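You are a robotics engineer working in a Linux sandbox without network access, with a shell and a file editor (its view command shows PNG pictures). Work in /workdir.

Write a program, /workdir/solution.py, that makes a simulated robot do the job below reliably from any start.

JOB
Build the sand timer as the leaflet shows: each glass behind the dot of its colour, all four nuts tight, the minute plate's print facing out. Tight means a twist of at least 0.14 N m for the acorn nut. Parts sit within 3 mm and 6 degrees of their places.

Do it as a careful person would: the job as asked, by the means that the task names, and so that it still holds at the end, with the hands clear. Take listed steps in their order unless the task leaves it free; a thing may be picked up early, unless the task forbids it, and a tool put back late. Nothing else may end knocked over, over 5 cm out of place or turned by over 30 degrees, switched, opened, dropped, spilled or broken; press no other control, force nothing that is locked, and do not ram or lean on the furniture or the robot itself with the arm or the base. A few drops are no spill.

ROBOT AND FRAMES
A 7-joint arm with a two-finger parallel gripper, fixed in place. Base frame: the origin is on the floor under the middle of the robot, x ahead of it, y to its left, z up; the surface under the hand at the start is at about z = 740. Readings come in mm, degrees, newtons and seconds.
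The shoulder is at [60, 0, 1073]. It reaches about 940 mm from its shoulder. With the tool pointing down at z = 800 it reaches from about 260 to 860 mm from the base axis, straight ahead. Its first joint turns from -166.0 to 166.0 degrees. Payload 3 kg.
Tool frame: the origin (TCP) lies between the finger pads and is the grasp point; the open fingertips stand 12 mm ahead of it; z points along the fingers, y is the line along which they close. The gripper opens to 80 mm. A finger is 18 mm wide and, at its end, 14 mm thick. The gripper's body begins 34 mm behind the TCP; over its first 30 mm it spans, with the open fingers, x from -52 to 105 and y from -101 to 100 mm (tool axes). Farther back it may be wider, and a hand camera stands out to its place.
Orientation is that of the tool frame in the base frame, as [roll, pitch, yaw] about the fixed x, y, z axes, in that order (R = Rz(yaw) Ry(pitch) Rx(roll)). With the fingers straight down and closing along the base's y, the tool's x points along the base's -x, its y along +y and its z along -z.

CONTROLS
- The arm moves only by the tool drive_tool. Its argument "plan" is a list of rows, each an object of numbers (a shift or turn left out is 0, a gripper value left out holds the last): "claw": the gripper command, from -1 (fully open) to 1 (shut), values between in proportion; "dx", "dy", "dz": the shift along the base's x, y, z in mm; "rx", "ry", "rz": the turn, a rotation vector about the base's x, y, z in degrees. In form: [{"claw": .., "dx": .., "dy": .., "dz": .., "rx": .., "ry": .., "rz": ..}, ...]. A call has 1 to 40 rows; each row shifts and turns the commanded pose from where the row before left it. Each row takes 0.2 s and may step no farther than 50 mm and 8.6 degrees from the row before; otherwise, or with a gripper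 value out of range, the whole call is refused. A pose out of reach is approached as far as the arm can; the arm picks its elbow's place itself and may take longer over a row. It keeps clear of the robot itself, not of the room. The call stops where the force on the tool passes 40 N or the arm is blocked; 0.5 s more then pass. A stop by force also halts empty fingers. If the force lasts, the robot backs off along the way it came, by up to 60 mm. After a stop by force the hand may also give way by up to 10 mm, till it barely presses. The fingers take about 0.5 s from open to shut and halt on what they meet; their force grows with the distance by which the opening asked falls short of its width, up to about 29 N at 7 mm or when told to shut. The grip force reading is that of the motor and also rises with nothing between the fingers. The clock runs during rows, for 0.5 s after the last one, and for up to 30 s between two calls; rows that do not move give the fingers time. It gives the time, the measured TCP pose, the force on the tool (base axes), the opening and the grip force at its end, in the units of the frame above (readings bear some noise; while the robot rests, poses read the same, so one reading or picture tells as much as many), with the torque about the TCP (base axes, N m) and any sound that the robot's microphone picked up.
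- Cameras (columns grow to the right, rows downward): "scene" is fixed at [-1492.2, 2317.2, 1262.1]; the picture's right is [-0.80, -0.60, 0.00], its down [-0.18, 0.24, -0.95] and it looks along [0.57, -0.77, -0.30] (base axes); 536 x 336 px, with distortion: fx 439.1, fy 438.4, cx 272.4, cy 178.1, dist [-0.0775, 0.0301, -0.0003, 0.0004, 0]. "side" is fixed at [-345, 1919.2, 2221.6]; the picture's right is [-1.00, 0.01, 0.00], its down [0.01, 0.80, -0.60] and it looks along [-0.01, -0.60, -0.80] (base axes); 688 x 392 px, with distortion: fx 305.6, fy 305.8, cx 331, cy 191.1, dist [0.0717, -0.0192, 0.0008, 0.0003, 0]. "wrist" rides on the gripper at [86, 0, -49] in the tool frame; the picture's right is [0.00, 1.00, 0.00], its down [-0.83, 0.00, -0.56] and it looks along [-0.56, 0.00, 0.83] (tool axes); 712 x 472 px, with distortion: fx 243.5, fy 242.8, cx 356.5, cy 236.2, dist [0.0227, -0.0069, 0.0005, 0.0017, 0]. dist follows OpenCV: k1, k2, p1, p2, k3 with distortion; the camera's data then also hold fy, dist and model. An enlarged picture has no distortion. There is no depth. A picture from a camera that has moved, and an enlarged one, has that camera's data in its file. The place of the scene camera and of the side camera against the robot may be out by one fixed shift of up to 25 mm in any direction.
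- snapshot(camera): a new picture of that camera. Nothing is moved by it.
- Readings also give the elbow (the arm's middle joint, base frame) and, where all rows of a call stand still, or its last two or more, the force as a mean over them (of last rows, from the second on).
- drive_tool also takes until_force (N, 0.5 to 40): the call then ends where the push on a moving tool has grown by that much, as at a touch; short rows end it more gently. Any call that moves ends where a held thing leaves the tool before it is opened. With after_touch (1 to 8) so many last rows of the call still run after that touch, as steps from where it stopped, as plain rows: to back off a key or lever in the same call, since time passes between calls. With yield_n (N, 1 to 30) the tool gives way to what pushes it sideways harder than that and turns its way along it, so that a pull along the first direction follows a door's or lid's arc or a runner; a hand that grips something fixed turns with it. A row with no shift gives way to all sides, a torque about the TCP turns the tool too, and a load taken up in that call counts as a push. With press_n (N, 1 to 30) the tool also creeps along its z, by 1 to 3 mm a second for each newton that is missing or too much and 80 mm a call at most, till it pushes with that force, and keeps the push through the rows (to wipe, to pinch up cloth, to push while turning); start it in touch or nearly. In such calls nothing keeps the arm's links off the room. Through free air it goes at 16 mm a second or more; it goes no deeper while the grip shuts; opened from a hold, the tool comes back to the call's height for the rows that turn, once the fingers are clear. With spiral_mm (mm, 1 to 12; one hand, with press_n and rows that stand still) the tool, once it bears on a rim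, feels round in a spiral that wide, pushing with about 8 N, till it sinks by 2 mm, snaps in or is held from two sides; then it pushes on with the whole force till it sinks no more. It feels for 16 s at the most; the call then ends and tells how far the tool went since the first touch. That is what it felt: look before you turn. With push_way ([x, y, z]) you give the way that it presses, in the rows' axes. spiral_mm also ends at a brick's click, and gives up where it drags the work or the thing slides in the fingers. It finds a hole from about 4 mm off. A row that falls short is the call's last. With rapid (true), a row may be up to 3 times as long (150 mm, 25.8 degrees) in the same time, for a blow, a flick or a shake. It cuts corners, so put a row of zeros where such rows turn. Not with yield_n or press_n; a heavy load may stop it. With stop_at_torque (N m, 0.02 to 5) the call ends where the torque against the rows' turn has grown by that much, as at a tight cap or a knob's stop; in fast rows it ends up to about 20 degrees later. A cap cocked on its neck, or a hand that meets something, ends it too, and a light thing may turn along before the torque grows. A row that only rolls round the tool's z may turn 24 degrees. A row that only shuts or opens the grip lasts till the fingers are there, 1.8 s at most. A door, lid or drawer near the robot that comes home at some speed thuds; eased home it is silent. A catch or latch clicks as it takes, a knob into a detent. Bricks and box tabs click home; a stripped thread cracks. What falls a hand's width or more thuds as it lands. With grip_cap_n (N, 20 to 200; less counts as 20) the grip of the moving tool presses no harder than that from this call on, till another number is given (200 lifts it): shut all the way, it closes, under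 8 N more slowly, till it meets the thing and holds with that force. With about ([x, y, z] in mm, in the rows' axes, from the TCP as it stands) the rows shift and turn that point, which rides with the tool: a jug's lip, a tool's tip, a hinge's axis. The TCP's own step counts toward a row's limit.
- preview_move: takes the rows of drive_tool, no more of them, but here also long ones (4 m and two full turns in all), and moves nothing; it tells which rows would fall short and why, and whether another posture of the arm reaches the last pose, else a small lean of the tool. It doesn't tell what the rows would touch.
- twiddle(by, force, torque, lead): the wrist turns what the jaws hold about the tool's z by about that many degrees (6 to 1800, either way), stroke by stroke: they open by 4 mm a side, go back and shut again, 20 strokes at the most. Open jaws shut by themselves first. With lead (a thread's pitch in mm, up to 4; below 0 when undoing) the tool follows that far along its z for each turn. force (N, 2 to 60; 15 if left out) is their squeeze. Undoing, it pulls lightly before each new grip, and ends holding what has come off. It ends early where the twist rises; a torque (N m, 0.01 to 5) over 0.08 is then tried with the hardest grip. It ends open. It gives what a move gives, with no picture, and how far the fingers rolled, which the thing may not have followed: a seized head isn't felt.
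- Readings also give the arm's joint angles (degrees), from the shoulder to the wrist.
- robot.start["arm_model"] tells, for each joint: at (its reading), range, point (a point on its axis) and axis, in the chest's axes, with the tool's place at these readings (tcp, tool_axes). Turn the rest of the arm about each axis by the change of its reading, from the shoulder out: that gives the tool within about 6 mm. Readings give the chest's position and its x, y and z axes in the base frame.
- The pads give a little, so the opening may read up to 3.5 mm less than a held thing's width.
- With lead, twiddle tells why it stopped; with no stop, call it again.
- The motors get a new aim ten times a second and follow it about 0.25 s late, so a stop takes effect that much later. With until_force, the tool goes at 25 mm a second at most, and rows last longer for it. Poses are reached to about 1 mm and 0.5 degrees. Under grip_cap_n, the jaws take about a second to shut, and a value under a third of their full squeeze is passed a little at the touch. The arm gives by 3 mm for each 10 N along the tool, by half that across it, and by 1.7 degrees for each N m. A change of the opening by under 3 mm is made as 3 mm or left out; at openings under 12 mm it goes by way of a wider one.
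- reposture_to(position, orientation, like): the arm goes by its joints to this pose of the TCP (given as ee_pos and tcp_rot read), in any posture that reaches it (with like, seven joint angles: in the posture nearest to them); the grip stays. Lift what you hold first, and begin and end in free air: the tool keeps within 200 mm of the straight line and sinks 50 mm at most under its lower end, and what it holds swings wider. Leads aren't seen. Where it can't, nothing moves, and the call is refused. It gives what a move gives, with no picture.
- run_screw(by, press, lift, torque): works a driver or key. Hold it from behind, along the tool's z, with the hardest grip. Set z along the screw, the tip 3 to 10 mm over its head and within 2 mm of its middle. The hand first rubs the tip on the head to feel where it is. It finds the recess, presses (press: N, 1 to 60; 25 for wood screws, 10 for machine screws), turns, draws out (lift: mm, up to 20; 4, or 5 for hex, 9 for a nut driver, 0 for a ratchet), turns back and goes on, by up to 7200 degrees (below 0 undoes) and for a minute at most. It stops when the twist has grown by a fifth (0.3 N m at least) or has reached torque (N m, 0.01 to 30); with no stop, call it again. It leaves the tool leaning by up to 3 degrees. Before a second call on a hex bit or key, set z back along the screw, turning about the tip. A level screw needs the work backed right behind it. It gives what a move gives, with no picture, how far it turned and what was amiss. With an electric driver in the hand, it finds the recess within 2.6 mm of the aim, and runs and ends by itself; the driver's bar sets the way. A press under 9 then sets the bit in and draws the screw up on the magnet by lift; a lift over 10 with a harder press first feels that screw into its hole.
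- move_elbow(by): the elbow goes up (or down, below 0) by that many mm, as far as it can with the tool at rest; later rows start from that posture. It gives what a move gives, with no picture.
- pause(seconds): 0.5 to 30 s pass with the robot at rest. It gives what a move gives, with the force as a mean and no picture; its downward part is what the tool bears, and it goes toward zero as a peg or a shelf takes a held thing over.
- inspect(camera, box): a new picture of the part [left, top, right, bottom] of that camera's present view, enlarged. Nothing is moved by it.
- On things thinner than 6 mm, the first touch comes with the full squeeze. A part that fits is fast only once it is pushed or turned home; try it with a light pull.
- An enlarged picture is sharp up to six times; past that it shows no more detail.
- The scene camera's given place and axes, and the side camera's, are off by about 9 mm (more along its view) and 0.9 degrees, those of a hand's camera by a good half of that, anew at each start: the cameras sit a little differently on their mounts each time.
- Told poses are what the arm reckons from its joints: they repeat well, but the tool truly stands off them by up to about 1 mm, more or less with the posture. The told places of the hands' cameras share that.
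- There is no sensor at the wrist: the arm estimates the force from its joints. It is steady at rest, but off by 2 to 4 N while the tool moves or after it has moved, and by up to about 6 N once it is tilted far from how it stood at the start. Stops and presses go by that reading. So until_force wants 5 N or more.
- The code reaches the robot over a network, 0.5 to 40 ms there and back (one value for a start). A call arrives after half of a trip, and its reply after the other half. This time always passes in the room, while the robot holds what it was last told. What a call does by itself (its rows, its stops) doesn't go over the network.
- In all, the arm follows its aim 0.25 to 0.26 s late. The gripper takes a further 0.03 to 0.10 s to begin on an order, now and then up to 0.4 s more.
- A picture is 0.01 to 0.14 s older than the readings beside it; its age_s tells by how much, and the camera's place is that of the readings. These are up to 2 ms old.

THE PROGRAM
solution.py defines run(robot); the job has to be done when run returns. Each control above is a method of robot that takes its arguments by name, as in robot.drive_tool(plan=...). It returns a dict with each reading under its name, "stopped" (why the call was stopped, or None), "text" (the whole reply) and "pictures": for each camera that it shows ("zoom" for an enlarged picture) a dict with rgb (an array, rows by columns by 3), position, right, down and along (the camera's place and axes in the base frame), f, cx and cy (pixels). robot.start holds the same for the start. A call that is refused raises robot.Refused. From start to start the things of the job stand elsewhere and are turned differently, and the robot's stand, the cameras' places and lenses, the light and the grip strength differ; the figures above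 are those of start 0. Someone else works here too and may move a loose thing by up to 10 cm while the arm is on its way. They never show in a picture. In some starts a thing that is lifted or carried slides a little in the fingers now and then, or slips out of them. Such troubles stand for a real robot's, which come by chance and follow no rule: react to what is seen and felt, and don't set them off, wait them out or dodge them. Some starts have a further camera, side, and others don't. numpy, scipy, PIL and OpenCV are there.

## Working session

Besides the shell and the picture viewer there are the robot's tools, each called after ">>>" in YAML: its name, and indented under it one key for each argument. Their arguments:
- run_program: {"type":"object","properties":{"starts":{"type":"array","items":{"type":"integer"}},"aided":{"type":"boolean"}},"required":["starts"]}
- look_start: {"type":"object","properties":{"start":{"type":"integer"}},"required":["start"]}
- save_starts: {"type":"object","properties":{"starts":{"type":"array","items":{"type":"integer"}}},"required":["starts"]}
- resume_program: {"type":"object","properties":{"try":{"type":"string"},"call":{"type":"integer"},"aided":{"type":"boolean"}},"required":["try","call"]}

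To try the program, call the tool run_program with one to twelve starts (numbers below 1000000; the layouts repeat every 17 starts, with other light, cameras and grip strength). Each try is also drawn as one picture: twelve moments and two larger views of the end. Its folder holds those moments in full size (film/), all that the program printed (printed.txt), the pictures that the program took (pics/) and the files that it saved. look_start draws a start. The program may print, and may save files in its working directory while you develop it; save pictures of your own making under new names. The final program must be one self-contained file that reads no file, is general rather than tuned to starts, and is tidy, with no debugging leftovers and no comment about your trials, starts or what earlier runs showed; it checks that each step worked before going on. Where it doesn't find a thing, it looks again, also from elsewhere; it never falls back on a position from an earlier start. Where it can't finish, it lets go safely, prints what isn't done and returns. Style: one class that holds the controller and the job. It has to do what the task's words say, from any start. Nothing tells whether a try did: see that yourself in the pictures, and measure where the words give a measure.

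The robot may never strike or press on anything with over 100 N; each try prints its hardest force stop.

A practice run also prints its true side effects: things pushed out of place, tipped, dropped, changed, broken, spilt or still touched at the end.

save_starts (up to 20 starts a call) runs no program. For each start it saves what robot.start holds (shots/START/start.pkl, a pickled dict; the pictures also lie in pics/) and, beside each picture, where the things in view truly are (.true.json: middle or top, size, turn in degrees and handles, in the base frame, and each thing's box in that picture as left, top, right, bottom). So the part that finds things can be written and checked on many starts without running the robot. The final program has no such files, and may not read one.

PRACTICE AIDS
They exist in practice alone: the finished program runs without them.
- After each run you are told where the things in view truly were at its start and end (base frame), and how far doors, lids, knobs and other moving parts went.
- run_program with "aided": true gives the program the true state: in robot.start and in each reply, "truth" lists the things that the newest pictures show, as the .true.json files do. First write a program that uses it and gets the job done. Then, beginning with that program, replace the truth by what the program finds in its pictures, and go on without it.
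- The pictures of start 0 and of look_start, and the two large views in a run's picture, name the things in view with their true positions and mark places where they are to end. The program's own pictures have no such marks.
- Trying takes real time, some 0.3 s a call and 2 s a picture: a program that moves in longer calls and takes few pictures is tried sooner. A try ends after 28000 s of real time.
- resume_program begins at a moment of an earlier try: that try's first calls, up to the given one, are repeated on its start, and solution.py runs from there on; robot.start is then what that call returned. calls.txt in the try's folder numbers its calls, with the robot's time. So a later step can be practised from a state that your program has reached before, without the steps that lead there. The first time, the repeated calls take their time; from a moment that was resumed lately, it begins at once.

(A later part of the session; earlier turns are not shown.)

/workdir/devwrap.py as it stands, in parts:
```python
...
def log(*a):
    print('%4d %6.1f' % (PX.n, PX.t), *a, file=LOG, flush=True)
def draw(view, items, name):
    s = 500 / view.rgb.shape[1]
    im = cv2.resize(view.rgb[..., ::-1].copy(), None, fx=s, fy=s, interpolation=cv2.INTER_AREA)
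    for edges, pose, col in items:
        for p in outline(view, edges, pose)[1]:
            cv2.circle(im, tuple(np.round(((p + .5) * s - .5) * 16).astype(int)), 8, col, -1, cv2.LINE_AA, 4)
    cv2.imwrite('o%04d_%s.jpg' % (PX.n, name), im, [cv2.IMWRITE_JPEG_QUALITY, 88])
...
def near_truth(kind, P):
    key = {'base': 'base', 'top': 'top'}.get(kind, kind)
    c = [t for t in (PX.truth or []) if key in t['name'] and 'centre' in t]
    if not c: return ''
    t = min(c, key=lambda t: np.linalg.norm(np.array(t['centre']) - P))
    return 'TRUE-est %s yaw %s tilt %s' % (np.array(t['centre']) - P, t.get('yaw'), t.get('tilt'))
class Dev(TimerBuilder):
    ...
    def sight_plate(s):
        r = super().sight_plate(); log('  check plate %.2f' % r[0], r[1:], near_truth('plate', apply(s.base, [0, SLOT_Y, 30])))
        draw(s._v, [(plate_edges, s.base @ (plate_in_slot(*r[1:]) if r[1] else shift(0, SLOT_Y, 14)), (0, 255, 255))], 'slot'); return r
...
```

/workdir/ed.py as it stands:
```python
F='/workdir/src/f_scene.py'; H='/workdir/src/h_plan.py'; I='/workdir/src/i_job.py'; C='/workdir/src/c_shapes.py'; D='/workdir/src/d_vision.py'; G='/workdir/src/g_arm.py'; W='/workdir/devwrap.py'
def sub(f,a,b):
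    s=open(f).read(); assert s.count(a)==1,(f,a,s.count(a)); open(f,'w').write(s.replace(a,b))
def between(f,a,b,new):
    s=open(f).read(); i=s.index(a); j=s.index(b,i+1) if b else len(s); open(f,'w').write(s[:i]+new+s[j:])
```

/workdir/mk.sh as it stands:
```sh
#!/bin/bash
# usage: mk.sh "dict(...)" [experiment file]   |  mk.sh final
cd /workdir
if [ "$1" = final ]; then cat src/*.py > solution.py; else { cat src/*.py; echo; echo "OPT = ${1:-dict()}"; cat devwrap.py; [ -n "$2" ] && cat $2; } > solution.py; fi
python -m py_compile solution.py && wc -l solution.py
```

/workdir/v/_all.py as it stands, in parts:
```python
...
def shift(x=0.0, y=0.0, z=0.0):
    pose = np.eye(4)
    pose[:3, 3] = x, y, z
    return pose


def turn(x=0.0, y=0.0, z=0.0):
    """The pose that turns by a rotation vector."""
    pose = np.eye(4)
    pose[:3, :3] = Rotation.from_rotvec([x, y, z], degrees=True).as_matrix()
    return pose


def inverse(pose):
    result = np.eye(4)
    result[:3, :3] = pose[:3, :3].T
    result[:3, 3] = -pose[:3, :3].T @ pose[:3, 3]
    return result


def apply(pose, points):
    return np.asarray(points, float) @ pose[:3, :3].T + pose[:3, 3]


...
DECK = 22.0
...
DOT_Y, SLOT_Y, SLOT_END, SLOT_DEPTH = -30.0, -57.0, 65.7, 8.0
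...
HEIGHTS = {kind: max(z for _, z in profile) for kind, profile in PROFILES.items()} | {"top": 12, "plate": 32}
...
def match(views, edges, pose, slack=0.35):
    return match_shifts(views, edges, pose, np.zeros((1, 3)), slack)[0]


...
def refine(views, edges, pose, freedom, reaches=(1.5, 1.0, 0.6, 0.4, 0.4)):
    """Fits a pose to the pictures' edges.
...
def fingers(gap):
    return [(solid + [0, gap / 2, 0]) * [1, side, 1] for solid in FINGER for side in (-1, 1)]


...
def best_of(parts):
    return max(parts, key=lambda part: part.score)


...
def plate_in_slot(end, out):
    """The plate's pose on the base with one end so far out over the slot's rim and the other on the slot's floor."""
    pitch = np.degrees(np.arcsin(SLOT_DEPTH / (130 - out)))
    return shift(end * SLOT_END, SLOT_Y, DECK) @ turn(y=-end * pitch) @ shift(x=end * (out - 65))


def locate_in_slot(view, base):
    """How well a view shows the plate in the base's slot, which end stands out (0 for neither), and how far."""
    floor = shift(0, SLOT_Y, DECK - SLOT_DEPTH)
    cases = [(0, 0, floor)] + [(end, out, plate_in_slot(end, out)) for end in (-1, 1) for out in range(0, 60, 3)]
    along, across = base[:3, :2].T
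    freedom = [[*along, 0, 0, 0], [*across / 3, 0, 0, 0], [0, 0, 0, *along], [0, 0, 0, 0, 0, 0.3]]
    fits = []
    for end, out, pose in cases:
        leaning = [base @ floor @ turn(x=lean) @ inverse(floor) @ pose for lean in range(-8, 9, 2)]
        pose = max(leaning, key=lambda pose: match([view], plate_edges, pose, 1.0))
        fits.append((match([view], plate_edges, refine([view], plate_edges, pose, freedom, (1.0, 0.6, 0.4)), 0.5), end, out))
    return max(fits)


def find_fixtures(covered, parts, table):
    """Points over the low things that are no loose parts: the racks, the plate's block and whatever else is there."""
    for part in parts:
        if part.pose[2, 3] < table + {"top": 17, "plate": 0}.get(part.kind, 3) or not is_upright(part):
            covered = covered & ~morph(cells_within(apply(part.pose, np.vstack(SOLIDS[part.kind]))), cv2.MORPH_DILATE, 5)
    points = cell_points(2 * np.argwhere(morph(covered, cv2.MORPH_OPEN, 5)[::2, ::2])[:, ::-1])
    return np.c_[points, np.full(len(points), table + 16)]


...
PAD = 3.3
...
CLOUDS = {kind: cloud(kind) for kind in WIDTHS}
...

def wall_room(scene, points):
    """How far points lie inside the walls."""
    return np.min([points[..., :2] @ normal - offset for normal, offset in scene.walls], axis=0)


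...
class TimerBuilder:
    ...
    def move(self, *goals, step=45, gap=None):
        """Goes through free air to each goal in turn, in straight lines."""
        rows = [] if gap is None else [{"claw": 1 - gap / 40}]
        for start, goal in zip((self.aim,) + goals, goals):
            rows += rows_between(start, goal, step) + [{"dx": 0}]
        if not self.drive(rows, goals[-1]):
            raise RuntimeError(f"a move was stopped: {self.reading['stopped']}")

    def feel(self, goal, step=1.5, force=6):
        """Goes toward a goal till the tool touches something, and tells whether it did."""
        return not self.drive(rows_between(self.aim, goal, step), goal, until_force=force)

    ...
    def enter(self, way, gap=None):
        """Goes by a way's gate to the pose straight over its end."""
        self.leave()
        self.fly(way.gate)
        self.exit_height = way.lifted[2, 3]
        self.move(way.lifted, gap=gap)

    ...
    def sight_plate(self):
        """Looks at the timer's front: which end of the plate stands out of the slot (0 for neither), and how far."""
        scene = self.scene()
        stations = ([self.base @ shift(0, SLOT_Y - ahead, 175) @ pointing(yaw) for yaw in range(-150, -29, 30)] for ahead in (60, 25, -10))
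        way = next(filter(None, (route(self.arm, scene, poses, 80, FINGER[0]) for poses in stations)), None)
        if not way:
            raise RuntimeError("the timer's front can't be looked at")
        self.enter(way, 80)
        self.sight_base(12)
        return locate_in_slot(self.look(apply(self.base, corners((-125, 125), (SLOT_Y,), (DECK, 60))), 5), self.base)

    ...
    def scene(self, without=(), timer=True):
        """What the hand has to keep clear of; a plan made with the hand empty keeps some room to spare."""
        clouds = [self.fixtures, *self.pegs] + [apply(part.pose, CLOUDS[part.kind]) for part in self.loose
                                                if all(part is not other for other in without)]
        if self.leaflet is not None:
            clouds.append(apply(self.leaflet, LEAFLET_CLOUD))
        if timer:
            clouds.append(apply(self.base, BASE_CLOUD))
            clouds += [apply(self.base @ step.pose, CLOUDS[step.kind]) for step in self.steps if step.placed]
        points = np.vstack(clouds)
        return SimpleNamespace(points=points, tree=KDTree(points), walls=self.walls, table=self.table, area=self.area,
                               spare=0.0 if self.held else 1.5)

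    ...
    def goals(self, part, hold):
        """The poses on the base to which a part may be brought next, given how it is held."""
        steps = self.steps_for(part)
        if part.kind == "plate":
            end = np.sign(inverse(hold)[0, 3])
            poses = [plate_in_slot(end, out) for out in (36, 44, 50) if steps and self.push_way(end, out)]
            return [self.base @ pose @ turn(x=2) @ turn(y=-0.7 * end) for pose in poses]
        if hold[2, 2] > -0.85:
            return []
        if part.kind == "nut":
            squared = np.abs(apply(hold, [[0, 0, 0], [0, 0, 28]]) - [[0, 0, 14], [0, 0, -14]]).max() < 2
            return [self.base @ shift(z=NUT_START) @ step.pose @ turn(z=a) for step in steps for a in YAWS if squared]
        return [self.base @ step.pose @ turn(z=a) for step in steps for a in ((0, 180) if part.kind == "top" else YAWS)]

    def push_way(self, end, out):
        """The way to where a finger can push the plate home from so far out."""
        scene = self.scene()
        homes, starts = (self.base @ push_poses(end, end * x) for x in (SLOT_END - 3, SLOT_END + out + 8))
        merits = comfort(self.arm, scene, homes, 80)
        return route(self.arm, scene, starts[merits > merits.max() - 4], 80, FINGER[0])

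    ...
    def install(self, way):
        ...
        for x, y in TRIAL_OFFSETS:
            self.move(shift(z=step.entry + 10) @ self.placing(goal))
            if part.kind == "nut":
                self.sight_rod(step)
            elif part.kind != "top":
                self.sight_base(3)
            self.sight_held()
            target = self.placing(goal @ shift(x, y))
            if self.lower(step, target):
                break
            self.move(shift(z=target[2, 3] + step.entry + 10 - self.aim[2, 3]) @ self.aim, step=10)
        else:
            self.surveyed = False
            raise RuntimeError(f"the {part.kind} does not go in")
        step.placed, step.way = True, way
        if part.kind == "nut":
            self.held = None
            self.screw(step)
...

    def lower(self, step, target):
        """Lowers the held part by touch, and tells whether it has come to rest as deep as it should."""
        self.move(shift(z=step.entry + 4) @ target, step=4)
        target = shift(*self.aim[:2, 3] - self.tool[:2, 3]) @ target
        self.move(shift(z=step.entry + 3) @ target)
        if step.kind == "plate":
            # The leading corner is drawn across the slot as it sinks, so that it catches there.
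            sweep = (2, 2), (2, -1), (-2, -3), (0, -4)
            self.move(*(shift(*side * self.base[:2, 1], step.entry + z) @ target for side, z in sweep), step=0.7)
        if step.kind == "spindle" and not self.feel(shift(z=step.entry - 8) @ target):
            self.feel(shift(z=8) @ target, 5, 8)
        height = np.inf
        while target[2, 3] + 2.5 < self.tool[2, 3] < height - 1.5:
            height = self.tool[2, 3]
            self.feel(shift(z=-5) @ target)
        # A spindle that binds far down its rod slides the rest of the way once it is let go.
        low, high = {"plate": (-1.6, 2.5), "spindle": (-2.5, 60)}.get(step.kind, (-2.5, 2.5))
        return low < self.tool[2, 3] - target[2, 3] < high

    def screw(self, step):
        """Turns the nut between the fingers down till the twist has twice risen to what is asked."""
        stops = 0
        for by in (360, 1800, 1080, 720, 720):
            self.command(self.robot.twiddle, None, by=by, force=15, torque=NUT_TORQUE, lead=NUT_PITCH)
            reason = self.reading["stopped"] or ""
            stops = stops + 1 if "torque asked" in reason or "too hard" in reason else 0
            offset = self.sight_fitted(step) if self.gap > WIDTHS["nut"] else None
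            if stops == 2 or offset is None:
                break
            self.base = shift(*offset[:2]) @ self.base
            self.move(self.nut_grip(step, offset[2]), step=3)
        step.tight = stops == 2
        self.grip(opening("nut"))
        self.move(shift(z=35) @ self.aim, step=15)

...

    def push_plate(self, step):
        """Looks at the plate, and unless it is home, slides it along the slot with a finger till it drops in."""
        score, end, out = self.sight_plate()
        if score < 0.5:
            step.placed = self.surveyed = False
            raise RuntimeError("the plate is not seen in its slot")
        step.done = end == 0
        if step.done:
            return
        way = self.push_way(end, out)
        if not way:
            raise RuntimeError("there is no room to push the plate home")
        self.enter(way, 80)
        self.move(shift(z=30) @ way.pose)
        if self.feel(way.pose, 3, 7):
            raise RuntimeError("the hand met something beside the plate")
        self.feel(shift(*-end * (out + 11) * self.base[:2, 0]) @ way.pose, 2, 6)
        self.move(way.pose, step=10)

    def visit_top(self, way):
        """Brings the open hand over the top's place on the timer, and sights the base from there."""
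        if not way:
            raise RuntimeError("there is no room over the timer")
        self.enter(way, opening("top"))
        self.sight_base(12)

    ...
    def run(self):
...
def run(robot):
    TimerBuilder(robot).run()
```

```bash
cd /workdir; cp -r src src_v3; python - <<'E'
from ed import *
sub(I,'''            clouds += [apply(self.base @ step.pose, CLOUDS[step.kind]) for step in self.steps if step.placed]
''','''            clouds += [apply(self.base @ step.pose, CLOUDS[step.kind]) for step in self.steps[:-1] if step.placed]
''')
sub(I,'''            end = np.sign(inverse(hold)[0, 3])
            poses = [plate_in_slot(end, out) for out in (36, 44, 50) if steps and self.push_way(end, out)]
            return [self.base @ pose @ turn(x=2) @ turn(y=-0.7 * end) for pose in poses]
''','''            end = held_end(hold)
            poses = [plate_in_slot(end, out) for out in (36, 44, 50) if steps and self.push_way(end, out)]
            # It leans a little, so that the edge of one face leads into the slot.
            return [self.base @ pose @ shift(z=4) @ turn(x=5) @ shift(z=-4) @ turn(y=-0.7 * end) for pose in poses]
''')
sub(H,'''def wall_room(scene, points):''','''def held_end(hold):
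    """The end by which the plate is held: 1 or -1 along its x."""
    return np.sign(inverse(hold)[0, 3])


def wall_room(scene, points):''')
between(I,'''    def lower(self, step, target):''','''    def screw(self, step):''','''    def hover(self, target, height, lead):
        """Brings a point of the held part truly over where it is to be with the tool at a target, and returns the aim."""
        self.move(shift(z=height + 1) @ target, step=4)
        lag = (apply(self.aim @ self.held.hold, lead) - apply(self.tool @ self.held.hold, lead))[:2]
        self.move(shift(*lag, height) @ target)
        return shift(*lag) @ target

    def lower(self, step, target):
        """Lowers the held part by touch, and tells whether it has come to rest as deep as it should."""
        target = self.hover(target, step.entry + 3, [0, 0, 0])
        if step.kind == "spindle" and not self.feel(shift(z=step.entry - 8) @ target):
            self.feel(shift(z=8) @ target, 5, 8)
        height = np.inf
        while target[2, 3] + 2.5 < self.tool[2, 3] < height - 1.5:
            height = self.tool[2, 3]
            self.feel(shift(z=-5) @ target)
        # A spindle that binds far down its rod slides the rest of the way once it is let go.
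        return -2.5 < self.tool[2, 3] - target[2, 3] < (60 if step.kind == "spindle" else 2.5)

    def lower_plate(self, step, target):
        """Draws the plate's leading corner across the slot as it sinks, and tells whether it has gone in."""
        part = self.held
        target = self.hover(target, step.entry + 3, [-65 * held_end(part.hold), 0, 0])
        sweep = (2, 2), (2, -1), (-2, -3), (0, -4)
        self.move(*(shift(*side * self.base[:2, 1], step.entry + z) @ target for side, z in sweep), step=0.7)
        self.feel(shift(z=-10) @ target)
        pads, pose = apply(self.tool, [0, 0, PAD]), self.tool @ part.hold
        if self.tool[2, 3] < target[2, 3] - 2.5:
            # Beside the slot, the deck has swung it level in the fingers.
            pitch = np.degrees(np.arcsin(pose[2, 0]))
            part.hold = inverse(self.tool) @ shift(*pads) @ turn(*pitch * pose[:3, 1]) @ shift(*-pads) @ pose
        return abs(self.tool[2, 3] - target[2, 3]) <= 2.5

''')
sub(I,'''            if self.lower(step, target):
                break''','''            if (self.lower_plate if part.kind == "plate" else self.lower)(step, target):
                break''')
E
cat > exp15.py <<'E'
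def experiment(b):
    for s in b.steps[:-1]: s.done = True
    real = b.scene
    def scene(without=(), timer=True):
        for s in b.steps[:-1]: s.placed = True
        try: return real(without, timer)
        finally:
            for s in b.steps[:-1]: s.placed = False
    b.scene = scene
    b.plan_shifting = lambda: None
    if int(b.tool[0, 3] * 10) % 2:
        global TRIAL_OFFSETS
        TRIAL_OFFSETS = ((0, -6),) + TRIAL_OFFSETS
        log('deliberate miss')
    b.run()
E
./mk.sh "dict(troubles=3, save=True)" exp15.py
```

```text
1968 solution.py
```

>>> run_program:
  starts: [120,122,127,128]
  aided: true

```text
start 120: the program ran to its end; ended at 124 s after 103 calls; force stops 0; side effects: none; picture: runs/020_start120/film.png
truly, at the start (base frame, mm): timer base middle [646.0, 38.0, 808.0], turned -99.0 degrees; cork seat middle [446.0, 65.0, 750.0], turned -165.0 degrees; blue sand glass middle [687.0, 285.0, 793.0], turned 75.0 degrees; steel cap middle [534.0, 192.0, 753.0], turned -13.0 degrees; cork seat middle [458.0, 445.0, 750.0], turned 51.0 degrees; yellow sand glass middle [668.0, 217.0, 793.0], turned 75.0 degrees; steel cap middle [698.0, 462.0, 753.0], turned -86.0 degrees; cork seat middle [501.0, 258.0, 750.0], turned -62.0 degrees; red sand glass middle [705.0, 352.0, 793.0], turned 75.0 degrees; steel cap middle [826.0, 343.0, 753.0], turned -173.0 degrees; spindle middle [747.0, -237.0, 796.0], turned 87.0 degrees; spindle middle [744.0, -297.0, 796.0], turned 87.0 degrees; spindle middle [740.0, -356.0, 796.0], turned 87.0 degrees; spindle middle [737.0, -416.0, 796.0], turned 87.0 degrees; timer top middle [650.0, -353.0, 764.0], turned 90.0 degrees; minute plate middle [763.0, 71.0, 761.0], turned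 -86.0 degrees
truly, at the end (base frame, mm): timer base middle [646.0, 38.0, 808.0], turned -99.0 degrees; cork seat middle [446.0, 65.0, 750.0], turned -165.0 degrees; blue sand glass middle [687.0, 285.0, 793.0], turned 75.0 degrees; steel cap middle [534.0, 192.0, 753.0], turned -13.0 degrees; cork seat middle [458.0, 445.0, 750.0], turned 51.0 degrees; yellow sand glass middle [668.0, 217.0, 793.0], turned 75.0 degrees; steel cap middle [698.0, 462.0, 753.0], turned -86.0 degrees; cork seat middle [501.0, 258.0, 750.0], turned -62.0 degrees; red sand glass middle [705.0, 352.0, 793.0], turned 75.0 degrees; steel cap middle [826.0, 343.0, 753.0], turned -173.0 degrees; spindle middle [747.0, -237.0, 796.0], turned 87.0 degrees; spindle middle [744.0, -297.0, 796.0], turned 87.0 degrees; spindle middle [740.0, -356.0, 796.0], turned 87.0 degrees; spindle middle [737.0, -416.0, 796.0], turned 87.0 degrees; timer top middle [650.0, -353.0, 764.0], turned 90.0 degrees; minute plate middle [602.0, 44.0, 770.0], turned -99.0 degrees
The sand timer is built.
done 19/19 sim 124 real 236 cpu 26

start 122: the program ran to its end; ended at 157 s after 119 calls; force stops 0; side effects: none; picture: runs/020_start122/film.png
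truly, at the start (base frame, mm): timer base middle [519.0, 35.0, 808.0], turned -15.0 degrees; cork seat middle [634.0, 388.0, 750.0], turned 111.0 degrees; blue sand glass middle [752.0, 327.0, 793.0], turned 88.0 degrees; steel cap middle [567.0, 282.0, 753.0], turned 61.0 degrees; cork seat middle [442.0, 184.0, 750.0], turned 61.0 degrees; yellow sand glass middle [750.0, 257.0, 793.0], turned 88.0 degrees; steel cap middle [507.0, 405.0, 753.0], turned 117.0 degrees; cork seat middle [512.0, 264.0, 750.0], turned 122.0 degrees; red sand glass middle [754.0, 397.0, 793.0], turned 88.0 degrees; steel cap middle [628.0, 195.0, 753.0], turned -142.0 degrees; spindle middle [791.0, -101.0, 796.0], turned 90.0 degrees; spindle middle [791.0, -161.0, 796.0], turned 90.0 degrees; spindle middle [790.0, -221.0, 796.0], turned 90.0 degrees; spindle middle [790.0, -281.0, 796.0], turned 90.0 degrees; timer top middle [713.0, -190.0, 764.0], turned -90.0 degrees; minute plate middle [759.0, 82.0, 761.0], turned -102.0 degrees
truly, at the end (base frame, mm): timer base middle [519.0, 35.0, 808.0], turned -15.0 degrees; cork seat middle [634.0, 388.0, 750.0], turned 111.0 degrees; blue sand glass middle [752.0, 327.0, 793.0], turned 88.0 degrees; steel cap middle [567.0, 282.0, 753.0], turned 61.0 degrees; cork seat middle [442.0, 184.0, 750.0], turned 61.0 degrees; yellow sand glass middle [750.0, 257.0, 793.0], turned 88.0 degrees; steel cap middle [507.0, 405.0, 753.0], turned 117.0 degrees; cork seat middle [512.0, 264.0, 750.0], turned 122.0 degrees; red sand glass middle [754.0, 397.0, 793.0], turned 88.0 degrees; steel cap middle [628.0, 195.0, 753.0], turned -142.0 degrees; spindle middle [791.0, -101.0, 796.0], turned 90.0 degrees; spindle middle [791.0, -161.0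, 796.0], turned 90.0 degrees; spindle middle [790.0, -221.0, 796.0], turned 90.0 degrees; spindle middle [790.0, -281.0, 796.0], turned 90.0 degrees; timer top middle [713.0, -190.0, 764.0], turned -90.0 degrees; minute plate middle [506.0, -9.0, 770.0], turned -15.0 degrees
The sand timer is built.
done 19/19 sim 157 real 295 cpu 30

start 127: the program ran to its end; ended at 139 s after 111 calls; force stops 0; side effects: none; picture: runs/020_start127/film.png
truly, at the start (base frame, mm): timer base middle [605.0, 2.0, 808.0], turned -81.0 degrees; cork seat middle [613.0, 169.0, 750.0], turned 146.0 degrees; blue sand glass middle [783.0, 325.0, 793.0], turned 89.0 degrees; steel cap middle [496.0, 342.0, 753.0], turned -21.0 degrees; cork seat middle [759.0, 51.0, 750.0], turned -26.0 degrees; yellow sand glass middle [783.0, 255.0, 793.0], turned 89.0 degrees; steel cap middle [399.0, 317.0, 753.0], turned 25.0 degrees; cork seat middle [452.0, -68.0, 750.0], turned 112.0 degrees; red sand glass middle [600.0, 486.0, 787.0], turned -178.0 degrees; steel cap middle [710.0, 162.0, 753.0], turned -126.0 degrees; spindle middle [719.0, -221.0, 796.0], turned 108.0 degrees; spindle middle [737.0, -278.0, 796.0], turned 108.0 degrees; spindle middle [756.0, -335.0, 796.0], turned 108.0 degrees; spindle middle [775.0, -392.0, 796.0], turned 108.0 degrees; timer top middle [702.0, -418.0, 760.0], turned -72.0 degrees; minute plate middle [747.0, -60.0, 761.0], turned -86.0 degrees
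truly, at the end (base frame, mm): timer base middle [605.0, 2.0, 808.0], turned -81.0 degrees; cork seat middle [613.0, 169.0, 750.0], turned 146.0 degrees; blue sand glass middle [783.0, 325.0, 793.0], turned 89.0 degrees; steel cap middle [496.0, 342.0, 753.0], turned -21.0 degrees; cork seat middle [759.0, 51.0, 750.0], turned -26.0 degrees; yellow sand glass middle [783.0, 255.0, 793.0], turned 89.0 degrees; steel cap middle [399.0, 317.0, 753.0], turned 25.0 degrees; cork seat middle [452.0, -68.0, 750.0], turned 112.0 degrees; red sand glass middle [600.0, 486.0, 787.0], turned -178.0 degrees; steel cap middle [710.0, 162.0, 753.0], turned -126.0 degrees; spindle middle [719.0, -221.0, 796.0], turned 108.0 degrees; spindle middle [737.0, -278.0, 796.0], turned 108.0 degrees; spindle middle [756.0, -335.0, 796.0], turned 108.0 degrees; spindle middle [775.0, -392.0, 796.0], turned 108.0 degrees; timer top middle [702.0, -418.0, 760.0], turned -72.0 degrees; minute plate middle [561.0, -5.0, 770.0], turned -81.0 degrees
The sand timer is built.
done 19/19 sim 139 real 263 cpu 27

start 128: the program ran to its end; ended at 184 s after 130 calls; force stops 0; side effects: none; picture: runs/020_start128/film.png
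truly, at the start (base frame, mm): timer base middle [656.0, -17.0, 808.0], turned -95.0 degrees; cork seat middle [603.0, 155.0, 750.0], turned -39.0 degrees; blue sand glass middle [731.0, 256.0, 793.0], turned 125.0 degrees; steel cap middle [440.0, 118.0, 753.0], turned 158.0 degrees; cork seat middle [519.0, 230.0, 750.0], turned -120.0 degrees; yellow sand glass middle [771.0, 198.0, 793.0], turned 125.0 degrees; steel cap middle [504.0, 129.0, 753.0], turned 45.0 degrees; cork seat middle [523.0, -19.0, 750.0], turned -31.0 degrees; red sand glass middle [691.0, 313.0, 793.0], turned 125.0 degrees; steel cap middle [479.0, 282.0, 753.0], turned -9.0 degrees; spindle middle [751.0, -224.0, 796.0], turned 95.0 degrees; spindle middle [756.0, -284.0, 796.0], turned 95.0 degrees; spindle middle [761.0, -344.0, 796.0], turned 95.0 degrees; spindle middle [766.0, -403.0, 796.0], turned 95.0 degrees; timer top middle [681.0, -320.0, 764.0], turned -85.0 degrees; minute plate middle [764.0, -69.0, 761.0], turned -97.0 degrees
truly, at the end (base frame, mm): timer base middle [656.0, -17.0, 808.0], turned -95.0 degrees; cork seat middle [603.0, 155.0, 750.0], turned -39.0 degrees; blue sand glass middle [731.0, 256.0, 793.0], turned 125.0 degrees; steel cap middle [440.0, 118.0, 753.0], turned 158.0 degrees; cork seat middle [519.0, 230.0, 750.0], turned -120.0 degrees; yellow sand glass middle [771.0, 198.0, 793.0], turned 125.0 degrees; steel cap middle [504.0, 129.0, 753.0], turned 45.0 degrees; cork seat middle [523.0, -19.0, 750.0], turned -31.0 degrees; red sand glass middle [691.0, 313.0, 793.0], turned 125.0 degrees; steel cap middle [479.0, 282.0, 753.0], turned -9.0 degrees; spindle middle [355.0, 285.0, 788.0], turned 134.0 degrees; spindle middle [756.0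, -284.0, 796.0], turned 95.0 degrees; spindle middle [761.0, -344.0, 796.0], turned 95.0 degrees; spindle middle [766.0, -403.0, 796.0], turned 95.0 degrees; timer top middle [681.0, -320.0, 764.0], turned -85.0 degrees; minute plate middle [610.0, -13.0, 770.0], turned -95.0 degrees
The sand timer is built.
done 19/19 sim 184 real 379 cpu 87
```

```bash
cd /workdir; python summ.py runs/020_*; for d in runs/020_*; do echo == $d; grep -A40 'INSTALL' $d/log.txt | grep 'feel\|held\|check\|TROUB\|delib\|pre-err' | cut -c1-170; done; grep -h delib runs/020*/log.txt; grep -v '^ *[0-9]* *[0-9.]*  *\(seat\|glass\|cap\|spindle\|nut\|top\) ' runs/020_start128/log.txt | head -20 | cut -c1-200
```

```text
== runs/020_start120
 g0.0
62 STOCK True base [658.7  35.6 739.8] -98.6 corr [ 2.7 -3.5 -2.2 -0.1 -0.   0. ] leaflet True
62 plate t34.8 5  m-18 s.99 s.91 g2.2 |IN b.95 h.00(0.6,-0.1,0.3,-0.0) b.96 h.00(-0.1,-0.4,-0.0,-0.0) F-8.6
86 PUSH b.95 check plate 0.93 (-1, 51) TRUE-est [ 6.  48.9  6.6] yaw -98.
98 PUSH b.97 check plate 0.97 (0, 0) TRUE-est [-0.2 -0.2  0.3] yaw -99.0 
== runs/020_start122
 g0.0
62 STOCK True base [521.3  47.5 739.9] -15.2 corr [ -0.9   1.2 -12.8  -0.2  -0.1  -0.1] leaflet True
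62 plate t35 0. m-10 s.00 s.00 g2.1 |IN b.97 h.00(-0.1,0.5,0.0,0.0) b.97 h.00(0.1,0.0,0.1,0.0) F-4.7 b.97 h.00(-0.0,0.3,0.0,-0.0) F-7.3 b.96 h.00(0.0,-0.3,-0.0,0.0) F-7.6
102 PUSH b.94 check plate 0.98 (1, 51) TRUE-est [ 48.6 -15.5   6.8] yaw -1
114 PUSH b.96 check plate 0.92 (0, 0) TRUE-est [-0.5 -1.4 -0.3] yaw -15.0 
== runs/020_start127
 g0.0
62 STOCK True base [618.    3.8 740. ] -80.7 corr [ 2.7 -3.5  1.5  0.2 -0.3  0.1] leaflet True
62 plate t25 0. m-16 s.00 s.00 g2.1 |IN b.96 h.00(0.0,0.7,0.1,-0.0) b.96 h.98(0.0,-0.2,-0.0,-0.0) F-5.6 b.96 h.88(-0.0,0.5,0.0,-0.0) F-9.1
94 PUSH b.93 check plate 0.98 (1, 51) TRUE-est [  6.7 -48.7   6.1] yaw -8
106 PUSH b.97 check plate 0.96 (0, 0) TRUE-est [-0.2  0.3  0.1] yaw -81.0 
== runs/020_start128
 g0.0
62 STOCK True base [667.7 -18.  739.9] -94.7 corr [-2.9 -2.9 -6.1 -0.3  0.7 -0.3] leaflet True
62 spindle t0 0. m-0 s.91 s.88 g16.8 |DOWN h.79(0.7,0.1,-0.6,0.0) F-4.4
81 plate t35 0. m-12 s.00 s.99 g2.2 |IN b.97 h.00(0.5,-0.5,0.2,-0.0) b.95 h.00(0.2,0.3,0.2,-0.0) F-5.2 b.94 h.00(-0.3,0.1,-0.1,-0.0) F-9.
113 PUSH b.95 check plate 0.97 (1, 51) TRUE-est [ -4.2 -49.8   6.7] yaw -9
125 PUSH b.97 check plate 0.95 (0, 0) TRUE-est [-0.   0.5  0.7] yaw -95.0 
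== runs/020_start120
  76   78.6   held plate match 0.97 -> 1.00 d [ 0.6 -0.1  0.3  0.  -0.  -0. ] free 1.00 [ 0.1  0.  -0.1] TRUE-est [0.2 1.1 0.4] yaw -99.0 tilt 8
  79   80.6   held plate match 0.84 -> 1.00 d [-0.1 -0.4 -0.   0.  -0.  -0. ] free 1.00 [-0.  -0.  -0.1] TRUE-est [-0.1  0.6 -0. ] yaw -99.0 tilt 8
  80   82.1   pre-err [-0.   0.1 -0.1 -0.1  0.1  0.1] F [-0.7, 0.1, 0.9]
  82   88.3   pre-err [ 0.3 -0.1 -0.6 -0.1  0.1  0.1] F [-2.3, 0.1, 1.2]
  83   90.5   feel True short by [-0.  -0.8 -8.6] [0.3 0.1 0.1] F [-0.8, -0.2, 1.1]
  90   97.3   check plate 0.93 (-1, 51) TRUE-est [ 6.  48.9  6.6] yaw -98.0 tilt 9
  95  107.1   feel False short by [0.2 0.1 0.5] [ 0.1 -0.   0. ] F [0.3, -1.3, 1.6]
  96  113.8   feel False short by [-0.2 -1.5 -0.7] [-0.1  0.  -0.1] F [-1.3, 2.5, 0.1]
 102  122.0   check plate 0.97 (0, 0) TRUE-est [-0.2 -0.2  0.3] yaw -99.0 tilt 0
== runs/020_start122
  76   85.6   held plate match 0.89 -> 1.00 d [-0.1  0.5  0.   0.   0.  -0.1] free 1.00 [-0.   0.  -0.1] TRUE-est [ 0.6 -1.3  0.8] yaw -15.0 tilt 8
  79   87.3   held plate match 1.00 -> 1.00 d [ 0.1  0.   0.1  0.   0.  -0. ] free 1.00 [ 0.   0.  -0.1] TRUE-est [ 0.9 -0.8  0.5] yaw -15.0 tilt 8
  80   89.1   pre-err [ 0.2  0.3 -0.2 -0.2 -0.1 -0. ] F [3.7, 2.8, -1.1]
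  82   95.3   pre-err [-0.1  0.6 -1.3 -0.2 -0.2  0.1] F [5.2, 0.8, 1.7]
  83   97.9   feel True short by [ 0.4  0.7 -4.7] [-0.2 -0.3  0.1] F [2.9, 1.0, 0.9]
  87  100.2   held plate match 0.82 -> 1.00 d [-0.   0.3  0.  -0.  -0.   0.1] free 1.00 [-0.   0.  -0.1] TRUE-est [ 1.4 -1.3  0.7] yaw -16.0 tilt 8
  88  101.8   pre-err [-0.3 -0.1  0.3  0.3  0.3 -0.2] F [2.9, 1.4, -0.2]
  90  108.0   pre-err [-0.1  0.1 -0.4  0.3  0.3 -0.2] F [2.0, 1.1, -0.5]
  91  110.3   feel True short by [-1.4  0.4 -7.3] [ 0.2  0.1 -0.3] F [1.0, 1.4, -1.4]
  95  112.7   held plate match 0.91 -> 1.00 d [ 0.  -0.3 -0.   0.   0.  -0.1] free 1.00 [ 0. -0.  0.] TRUE-est [ 3.2 -1.1 -3.5] yaw -16.0 tilt 12
  96  114.3   pre-err [ 1.1 -0.2 -1.7 -0.1 -0.3  0.1] F [3.5, 0.9, 3.4]
  98  120.5   pre-err [ 0.9  0.2 -1.   0.   0.3  0.2] F [3.7, 1.3, 0.5]
  99  122.8   feel True short by [ 0.6  0.3 -7.6] [0.  0.1 0.2] F [2.8, 1.2, -0.7]
 106  131.2   check plate 0.98 (1, 51) TRUE-est [ 48.6 -15.5   6.8] yaw -16.0 tilt 9
 111  140.3   feel False short by [-0.4 -0.   0.1] [-0.  -0.1 -0.2] F [0.6, 0.0, 0.4]
 112  147.1   feel False short by [-1.8  0.7 -0.4] [-0.  -0.  -0.1] F [3.4, 0.0, -1.2]
 118  154.6   check plate 0.92 (0, 0) TRUE-est [-0.5 -1.4 -0.3] yaw -15.0 tilt 3
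== runs/020_start127
  76   82.1   held plate match 0.46 -> 1.00 d [ 0.   0.7  0.1 -0.  -0.   0.1] free 1.00 [ 0.   0.  -0.1] TRUE-est [-0.2  0.3  0.6] yaw -81.0 tilt 9
  79   84.1   held plate match 0.99 -> 0.98 d [ 0.  -0.2 -0.  -0.  -0.   0. ] free 0.96 [ 0.1 -0.  -0.1] TRUE-est [-0.1 -0.1  0. ] yaw -81.0 tilt 8
  80   85.8   pre-err [ 0.2  0.5 -0.2  0.1 -0.1  0. ] F [0.2, 0.0, 0.7]
  82   92.0   pre-err [ 0.4 -0.1 -1.2 -0.2 -0.1  0. ] F [1.3, -2.7, 2.7]
  83   94.4   feel True short by [ 0.   0.3 -5.6] [-0.4 -0.2  0.1] F [0.2, 0.0, 1.0]
  87   96.8   held plate match 0.44 -> 0.88 d [-0.   0.5  0.  -0.  -0.   0.1] free 0.88 [ 0.  0. -0.] TRUE-est [-0.4 -0.1  0.9] yaw -80.0 tilt 9
  88   98.3   pre-err [ 0.5  0.   0.1  0.2  0.4 -0.3] F [0.1, -0.3, 0.1]
  90  104.6   pre-err [ 0.9 -0.4  0.   0.6  0.3 -0.3] F [0.3, -0.7, 0.4]
  91  106.5   feel True short by [ 0.5  0.4 -9.1] [ 0.1  0.3 -0.1] F [0.1, -1.6, 1.0]
  98  114.9   check plate 0.98 (1, 51) TRUE-est [  6.7 -48.7   6.1] yaw -81.0 tilt 9
 103  123.7   feel False short by [0.2 0.4 0.2] [-0.1  0.1  0.1] F [-1.1, 0.7, 1.2]
 104  130.4   feel False short by [-0.8  1.3 -0.8] [0.1 0.2 0.2] F [0.1, -4.3, 1.7]
 110  137.4   check plate 0.96 (0, 0) TRUE-est [-0.2  0.3  0.1] yaw -81.0 tilt 2
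== runs/020_start128
  95  123.9   held plate match 0.81 -> 1.00 d [ 0.5 -0.5  0.2 -0.  -0.   0.1] free 1.00 [ 0.  -0.  -0.1] TRUE-est [ 0.9 -1.3  0.6] yaw -95.0 tilt 8
  98  126.1   held plate match 0.94 -> 1.00 d [ 0.2  0.3  0.2 -0.  -0.   0. ] free 1.00 [ 0.   0.  -0.1] TRUE-est [-0.  -1.5  0.1] yaw -95.0 tilt 8
  99  128.1   pre-err [-0.1  0.2  0.   0.  -0.2  0.1] F [-2.1, -1.0, -2.0]
 101  134.3   pre-err [ 0.5  0.1 -0.9 -0.4 -0.2  0.1] F [-2.6, -1.0, -1.4]
 102  136.8   feel True short by [-0.1 -0.1 -5.2] [-0.3 -0.2  0.1] F [-0.7, -2.1, -1.0]
 106  139.3   held plate match 0.99 -> 1.00 d [-0.3  0.1 -0.1 -0.  -0.   0.1] free 1.00 [-0.  -0.  -0.1] TRUE-est [ 0.7 -0.9  0.7] yaw -95.0 tilt 9
 107  141.1   pre-err [ 0.5 -0.2  0.7  0.3  0.5  0.2] F [-0.5, 0.0, -1.5]
 109  147.4   pre-err [ 0.4 -0.2  0.2  0.4  0.1 -0.3] F [-0.2, 0.9, -0.3]
 110  149.3   feel True short by [-0.4  0.1 -9. ] [-0.1  0.2 -0.2] F [-0.2, 1.3, 0.4]
 117  158.5   check plate 0.97 (1, 51) TRUE-est [ -4.2 -49.8   6.7] yaw -95.0 tilt 9
 122  167.7   feel False short by [ 0.3 -0.3 -0.2] [ 0.2  0.1 -0.2] F [0.3, -0.9, 0.2]
 123  174.6   feel False short by [-0.6  1.5 -0.5] [ 0.2  0.2 -0.1] F [-1.3, -2.7, -0.7]
 129  182.0   check plate 0.95 (0, 0) TRUE-est [-0.   0.5  0.7] yaw -95.0 tilt 6
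   0    0.0 deliberate miss
   0    0.0 deliberate miss
   0    0.0 deliberate miss
   0    0.0 deliberate miss
   1    1.2   grip 0 -> 0.0 17.6
  62   47.9 STOCK True base [667.7 -18.  739.9] -94.7 corr [-2.9 -2.9 -6.1 -0.3  0.7 -0.3] leaflet True
  62   47.9       plate ivory [763.5 -68.9 760.9] 0.88 
  62   47.9 -- cpu 19.7
  62   47.9 TAKE spindle wood [ 750.8 -223.4  795.9] upright tilt [0. 0.] merit -0
  65   81.1   sight spindle match 0.91 d [-0.7 -0.3  0.   0.   0.   0. ] TRUE-est [ 0.9 -0.3  0.1] yaw 95.0 tilt 0
  67   83.0   sight spindle match 0.88 d [0.7 0.5 0.  0.  0.  0. ] TRUE-est [ 0.2 -0.8  0.1] yaw 95.0 tilt 0
  69   85.8   feel False short by [ 0.6 -0.1 -0.4] [ 0.2  0.1 -0.2] F [-2.4, -1.0, 1.3]
  70   86.7   grip 0 -> 16.8 23.2
  72   90.6 -- cpu 59.0
  72   90.6 SET DOWN spindle
  73   90.6   held spindle match 0.76 -> 0.79 d [ 0.7  0.1 -0.6  0.   0.   0. ] free 0.77 [ 0.4 -0.1 -0.2] TRUE-est [0.9 0.4 0.2] yaw 95.0 tilt 1
  77   97.7   feel False short by [-0.1 -0.3  0.2] [ 0.2 -0.2  0. ] F [-2.0, -1.6, 1.4]
  78   99.3    drive_tool pos [355.3, 285.7, 834.4] F [-1.5, -0.5, 2.2] gap 16.8 stopped in row 5: the force on the tool changed by as much as was aske []
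  78   99.3   feel True short by [-0.4 -0.5 -4.4] [ 0.2 -0.2  0. ] F [-1.5, -0.5, 2.2]
  79  100.6   grip 28 -> 27.8 0.0
  80  101.8   at [355.1 285.2 788.2] True
  80  101.8 -- cpu 0.6
  81  103.7 TAKE plate ivory [763.5 -68.9 760.9] upright tilt [35.  0.] merit -12
```

View /workdir/runs/020_start122/film.png

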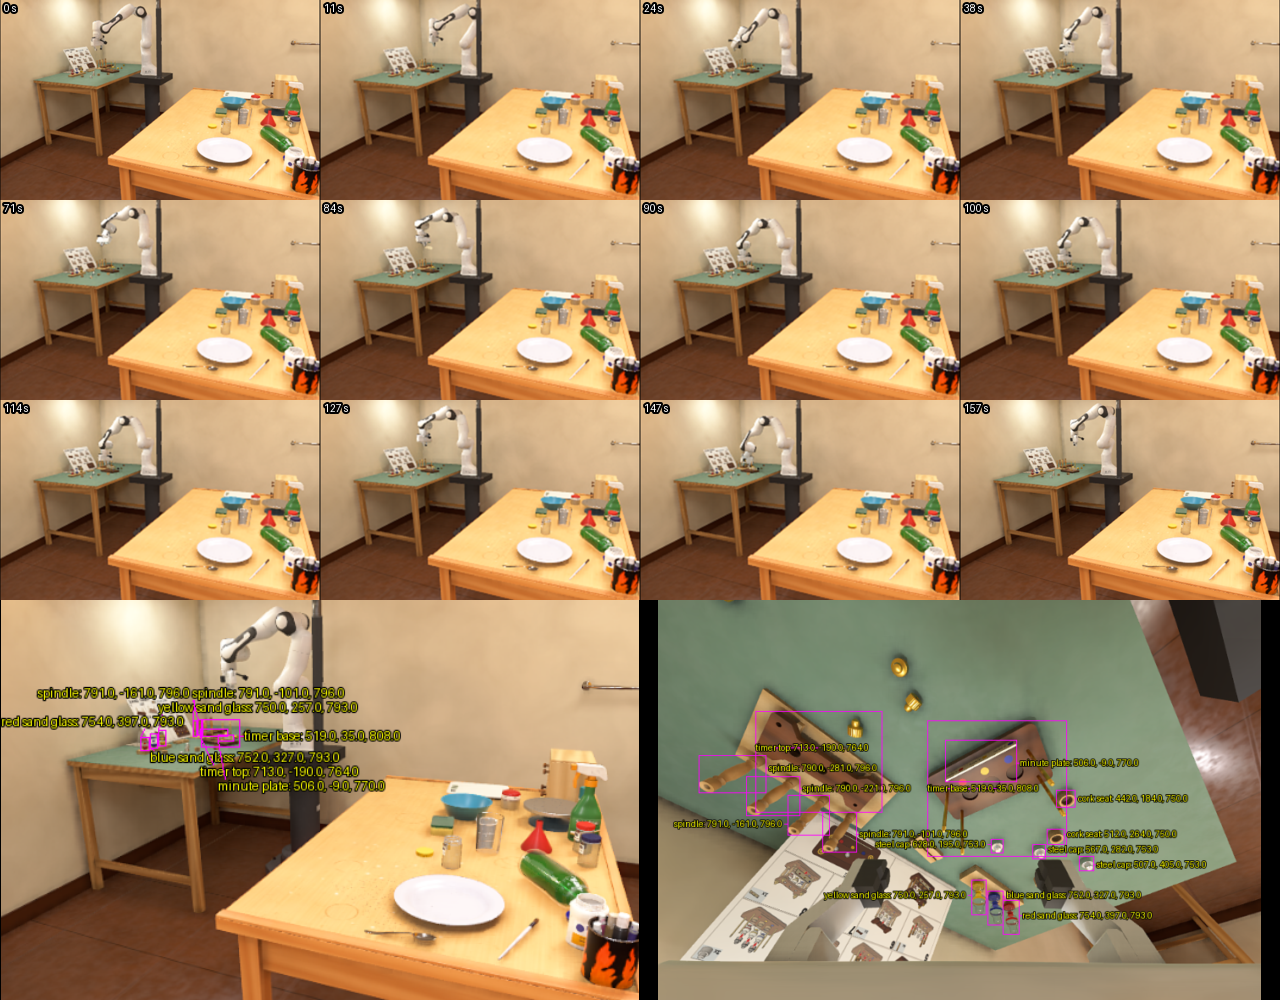

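```bash
cd /workdir; python - <<'E'
from ed import *
between(F,'''def locate_in_slot(view, base):''','''def find_fixtures(''','''def locate_in_slot(view, base):
    """The plate in the base's slot: its score, the end that stands out (0 for neither), how far, and its top's sway in y."""
    floor = shift(0, SLOT_Y, DECK - SLOT_DEPTH)
    cases = [(0, 0, floor)] + [(end, out, plate_in_slot(end, out)) for end in (-1, 1) for out in range(0, 60, 3)]
    along, across = base[:3, :2].T
    freedom = [[*along, 0, 0, 0], [*across / 3, 0, 0, 0], [0, 0, 0, *along], [0, 0, 0, 0, 0, 0.3]]
    fits = []
    for end, out, pose in cases:
        leaning = [base @ floor @ turn(x=lean) @ inverse(floor) @ pose for lean in range(-8, 9, 2)]
        pose = max(leaning, key=lambda pose: match([view], plate_edges, pose, 1.0))
        pose = refine([view], plate_edges, pose, freedom, (1.0, 0.6, 0.4))
        fits.append(SimpleNamespace(score=match([view], plate_edges, pose, 0.5), end=end, out=out,
                                    sway=apply(inverse(base) @ pose, [0, 0, HEIGHTS["plate"]])[1] - SLOT_Y))
    return best_of(fits)


''')
sub(I,'''"""Looks at the timer's front: which end of the plate stands out of the slot (0 for neither), and how far."""''','''"""Looks at the timer's front, to see how the plate sits in its slot."""''')
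between(I,'''    def push_plate(self, step):''','''    def visit_top(''','''    def push_plate(self, step):
        """Unless the plate is seen home and upright, slides it along the slot with a finger and draws it upright."""
        seen = self.sight_plate()
        if seen.score < 0.5:
            step.placed = self.surveyed = False
            raise RuntimeError("the plate is not seen in its slot")
        step.done = seen.end == 0 and abs(seen.sway) < 1.8
        if step.done:
            return
        ways = {end: self.push_way(end, seen.out) for end in ([seen.end] if seen.end else [-1, 1])}
        end = max(ways, key=lambda end: ways[end].merit if ways[end] else -np.inf)
        way = ways[end]
        if not way:
            raise RuntimeError("there is no room to push the plate home")
        self.enter(way, 80)
        self.move(shift(z=30) @ way.pose)
        if self.feel(way.pose, 3, 7):
            raise RuntimeError("the hand met something beside the plate")
        self.feel(shift(*-end * (seen.out + 11) * self.base[:2, 0]) @ way.pose, 2, 6)
        if not seen.end:
            self.move(shift(*-seen.sway * self.base[:2, 1]) @ self.aim, step=1)
        self.move(shift(*end * 12 * self.base[:2, 0]) @ self.aim, step=4)

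''')
sub(I,'''            part.hold = inverse(self.tool) @ shift(*pads) @ turn(*pitch * pose[:3, 1]) @ shift(*-pads) @ pose
        return abs(self.tool[2, 3] - target[2, 3]) <= 2.5
''','''            part.hold = inverse(self.tool) @ shift(*pads) @ turn(*pitch * pose[:3, 1]) @ shift(*-pads) @ pose
        if abs(self.tool[2, 3] - target[2, 3]) > 2.5:
            return False
        self.move(self.aim @ part.hold @ inverse(PLATE_LEAN) @ inverse(part.hold), step=1)
        return True
''')
sub(I,'''            # It leans a little, so that the edge of one face leads into the slot.
            return [self.base @ pose @ shift(z=4) @ turn(x=5) @ shift(z=-4) @ turn(y=-0.7 * end) for pose in poses]
''','''            return [self.base @ pose @ turn(y=-0.7 * end) @ PLATE_LEAN for pose in poses]
''')
sub(I,'''TRIAL_OFFSETS =''','''# The plate goes in leaning, so that the edge of one face leads into the slot.
PLATE_LEAN = shift(z=4) @ turn(x=5) @ shift(z=-4)
TRIAL_OFFSETS =''')
between(W,'''        r = super().sight_plate()''','''    def push_plate''','''        r = super().sight_plate(); log('  check plate %.2f' % r.score, r.end, r.out, 'sway %.1f' % r.sway, near_truth('plate', apply(s.base, [0, SLOT_Y, 30])))
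        draw(s._v, [(plate_edges, s.base @ (plate_in_slot(r.end, r.out) if r.end else shift(0, SLOT_Y, 14)), (0, 255, 255))], 'slot'); return r
''')
E
cat > exp15.py <<'E'
def experiment(b):
    for s in b.steps[:-1]: s.done = True
    real = b.scene
    def scene(without=(), timer=True):
        for s in b.steps[:-1]: s.placed = True
        try: return real(without, timer)
        finally:
            for s in b.steps[:-1]: s.placed = False
    b.scene = scene
    b.plan_shifting = lambda: None
    b.run()
    step = b.steps[-1]
    if not step.done: return
    for sway in (3.5, -3.5, 3.5):
        real_sight = b.sight_plate
        def fake():
            r = real_sight(); r.sway = sway; return r
        b.sight_plate = fake; log('deliberate lean', sway); b.push_plate(step); del b.sight_plate
        b.sight_plate(); b.robot.pause(seconds=10)
        for _ in range(3):
            b.push_plate(step)
            if step.done: break
E
./mk.sh "dict(troubles=3, save=True)" exp15.py
```

```text
1985 solution.py
```

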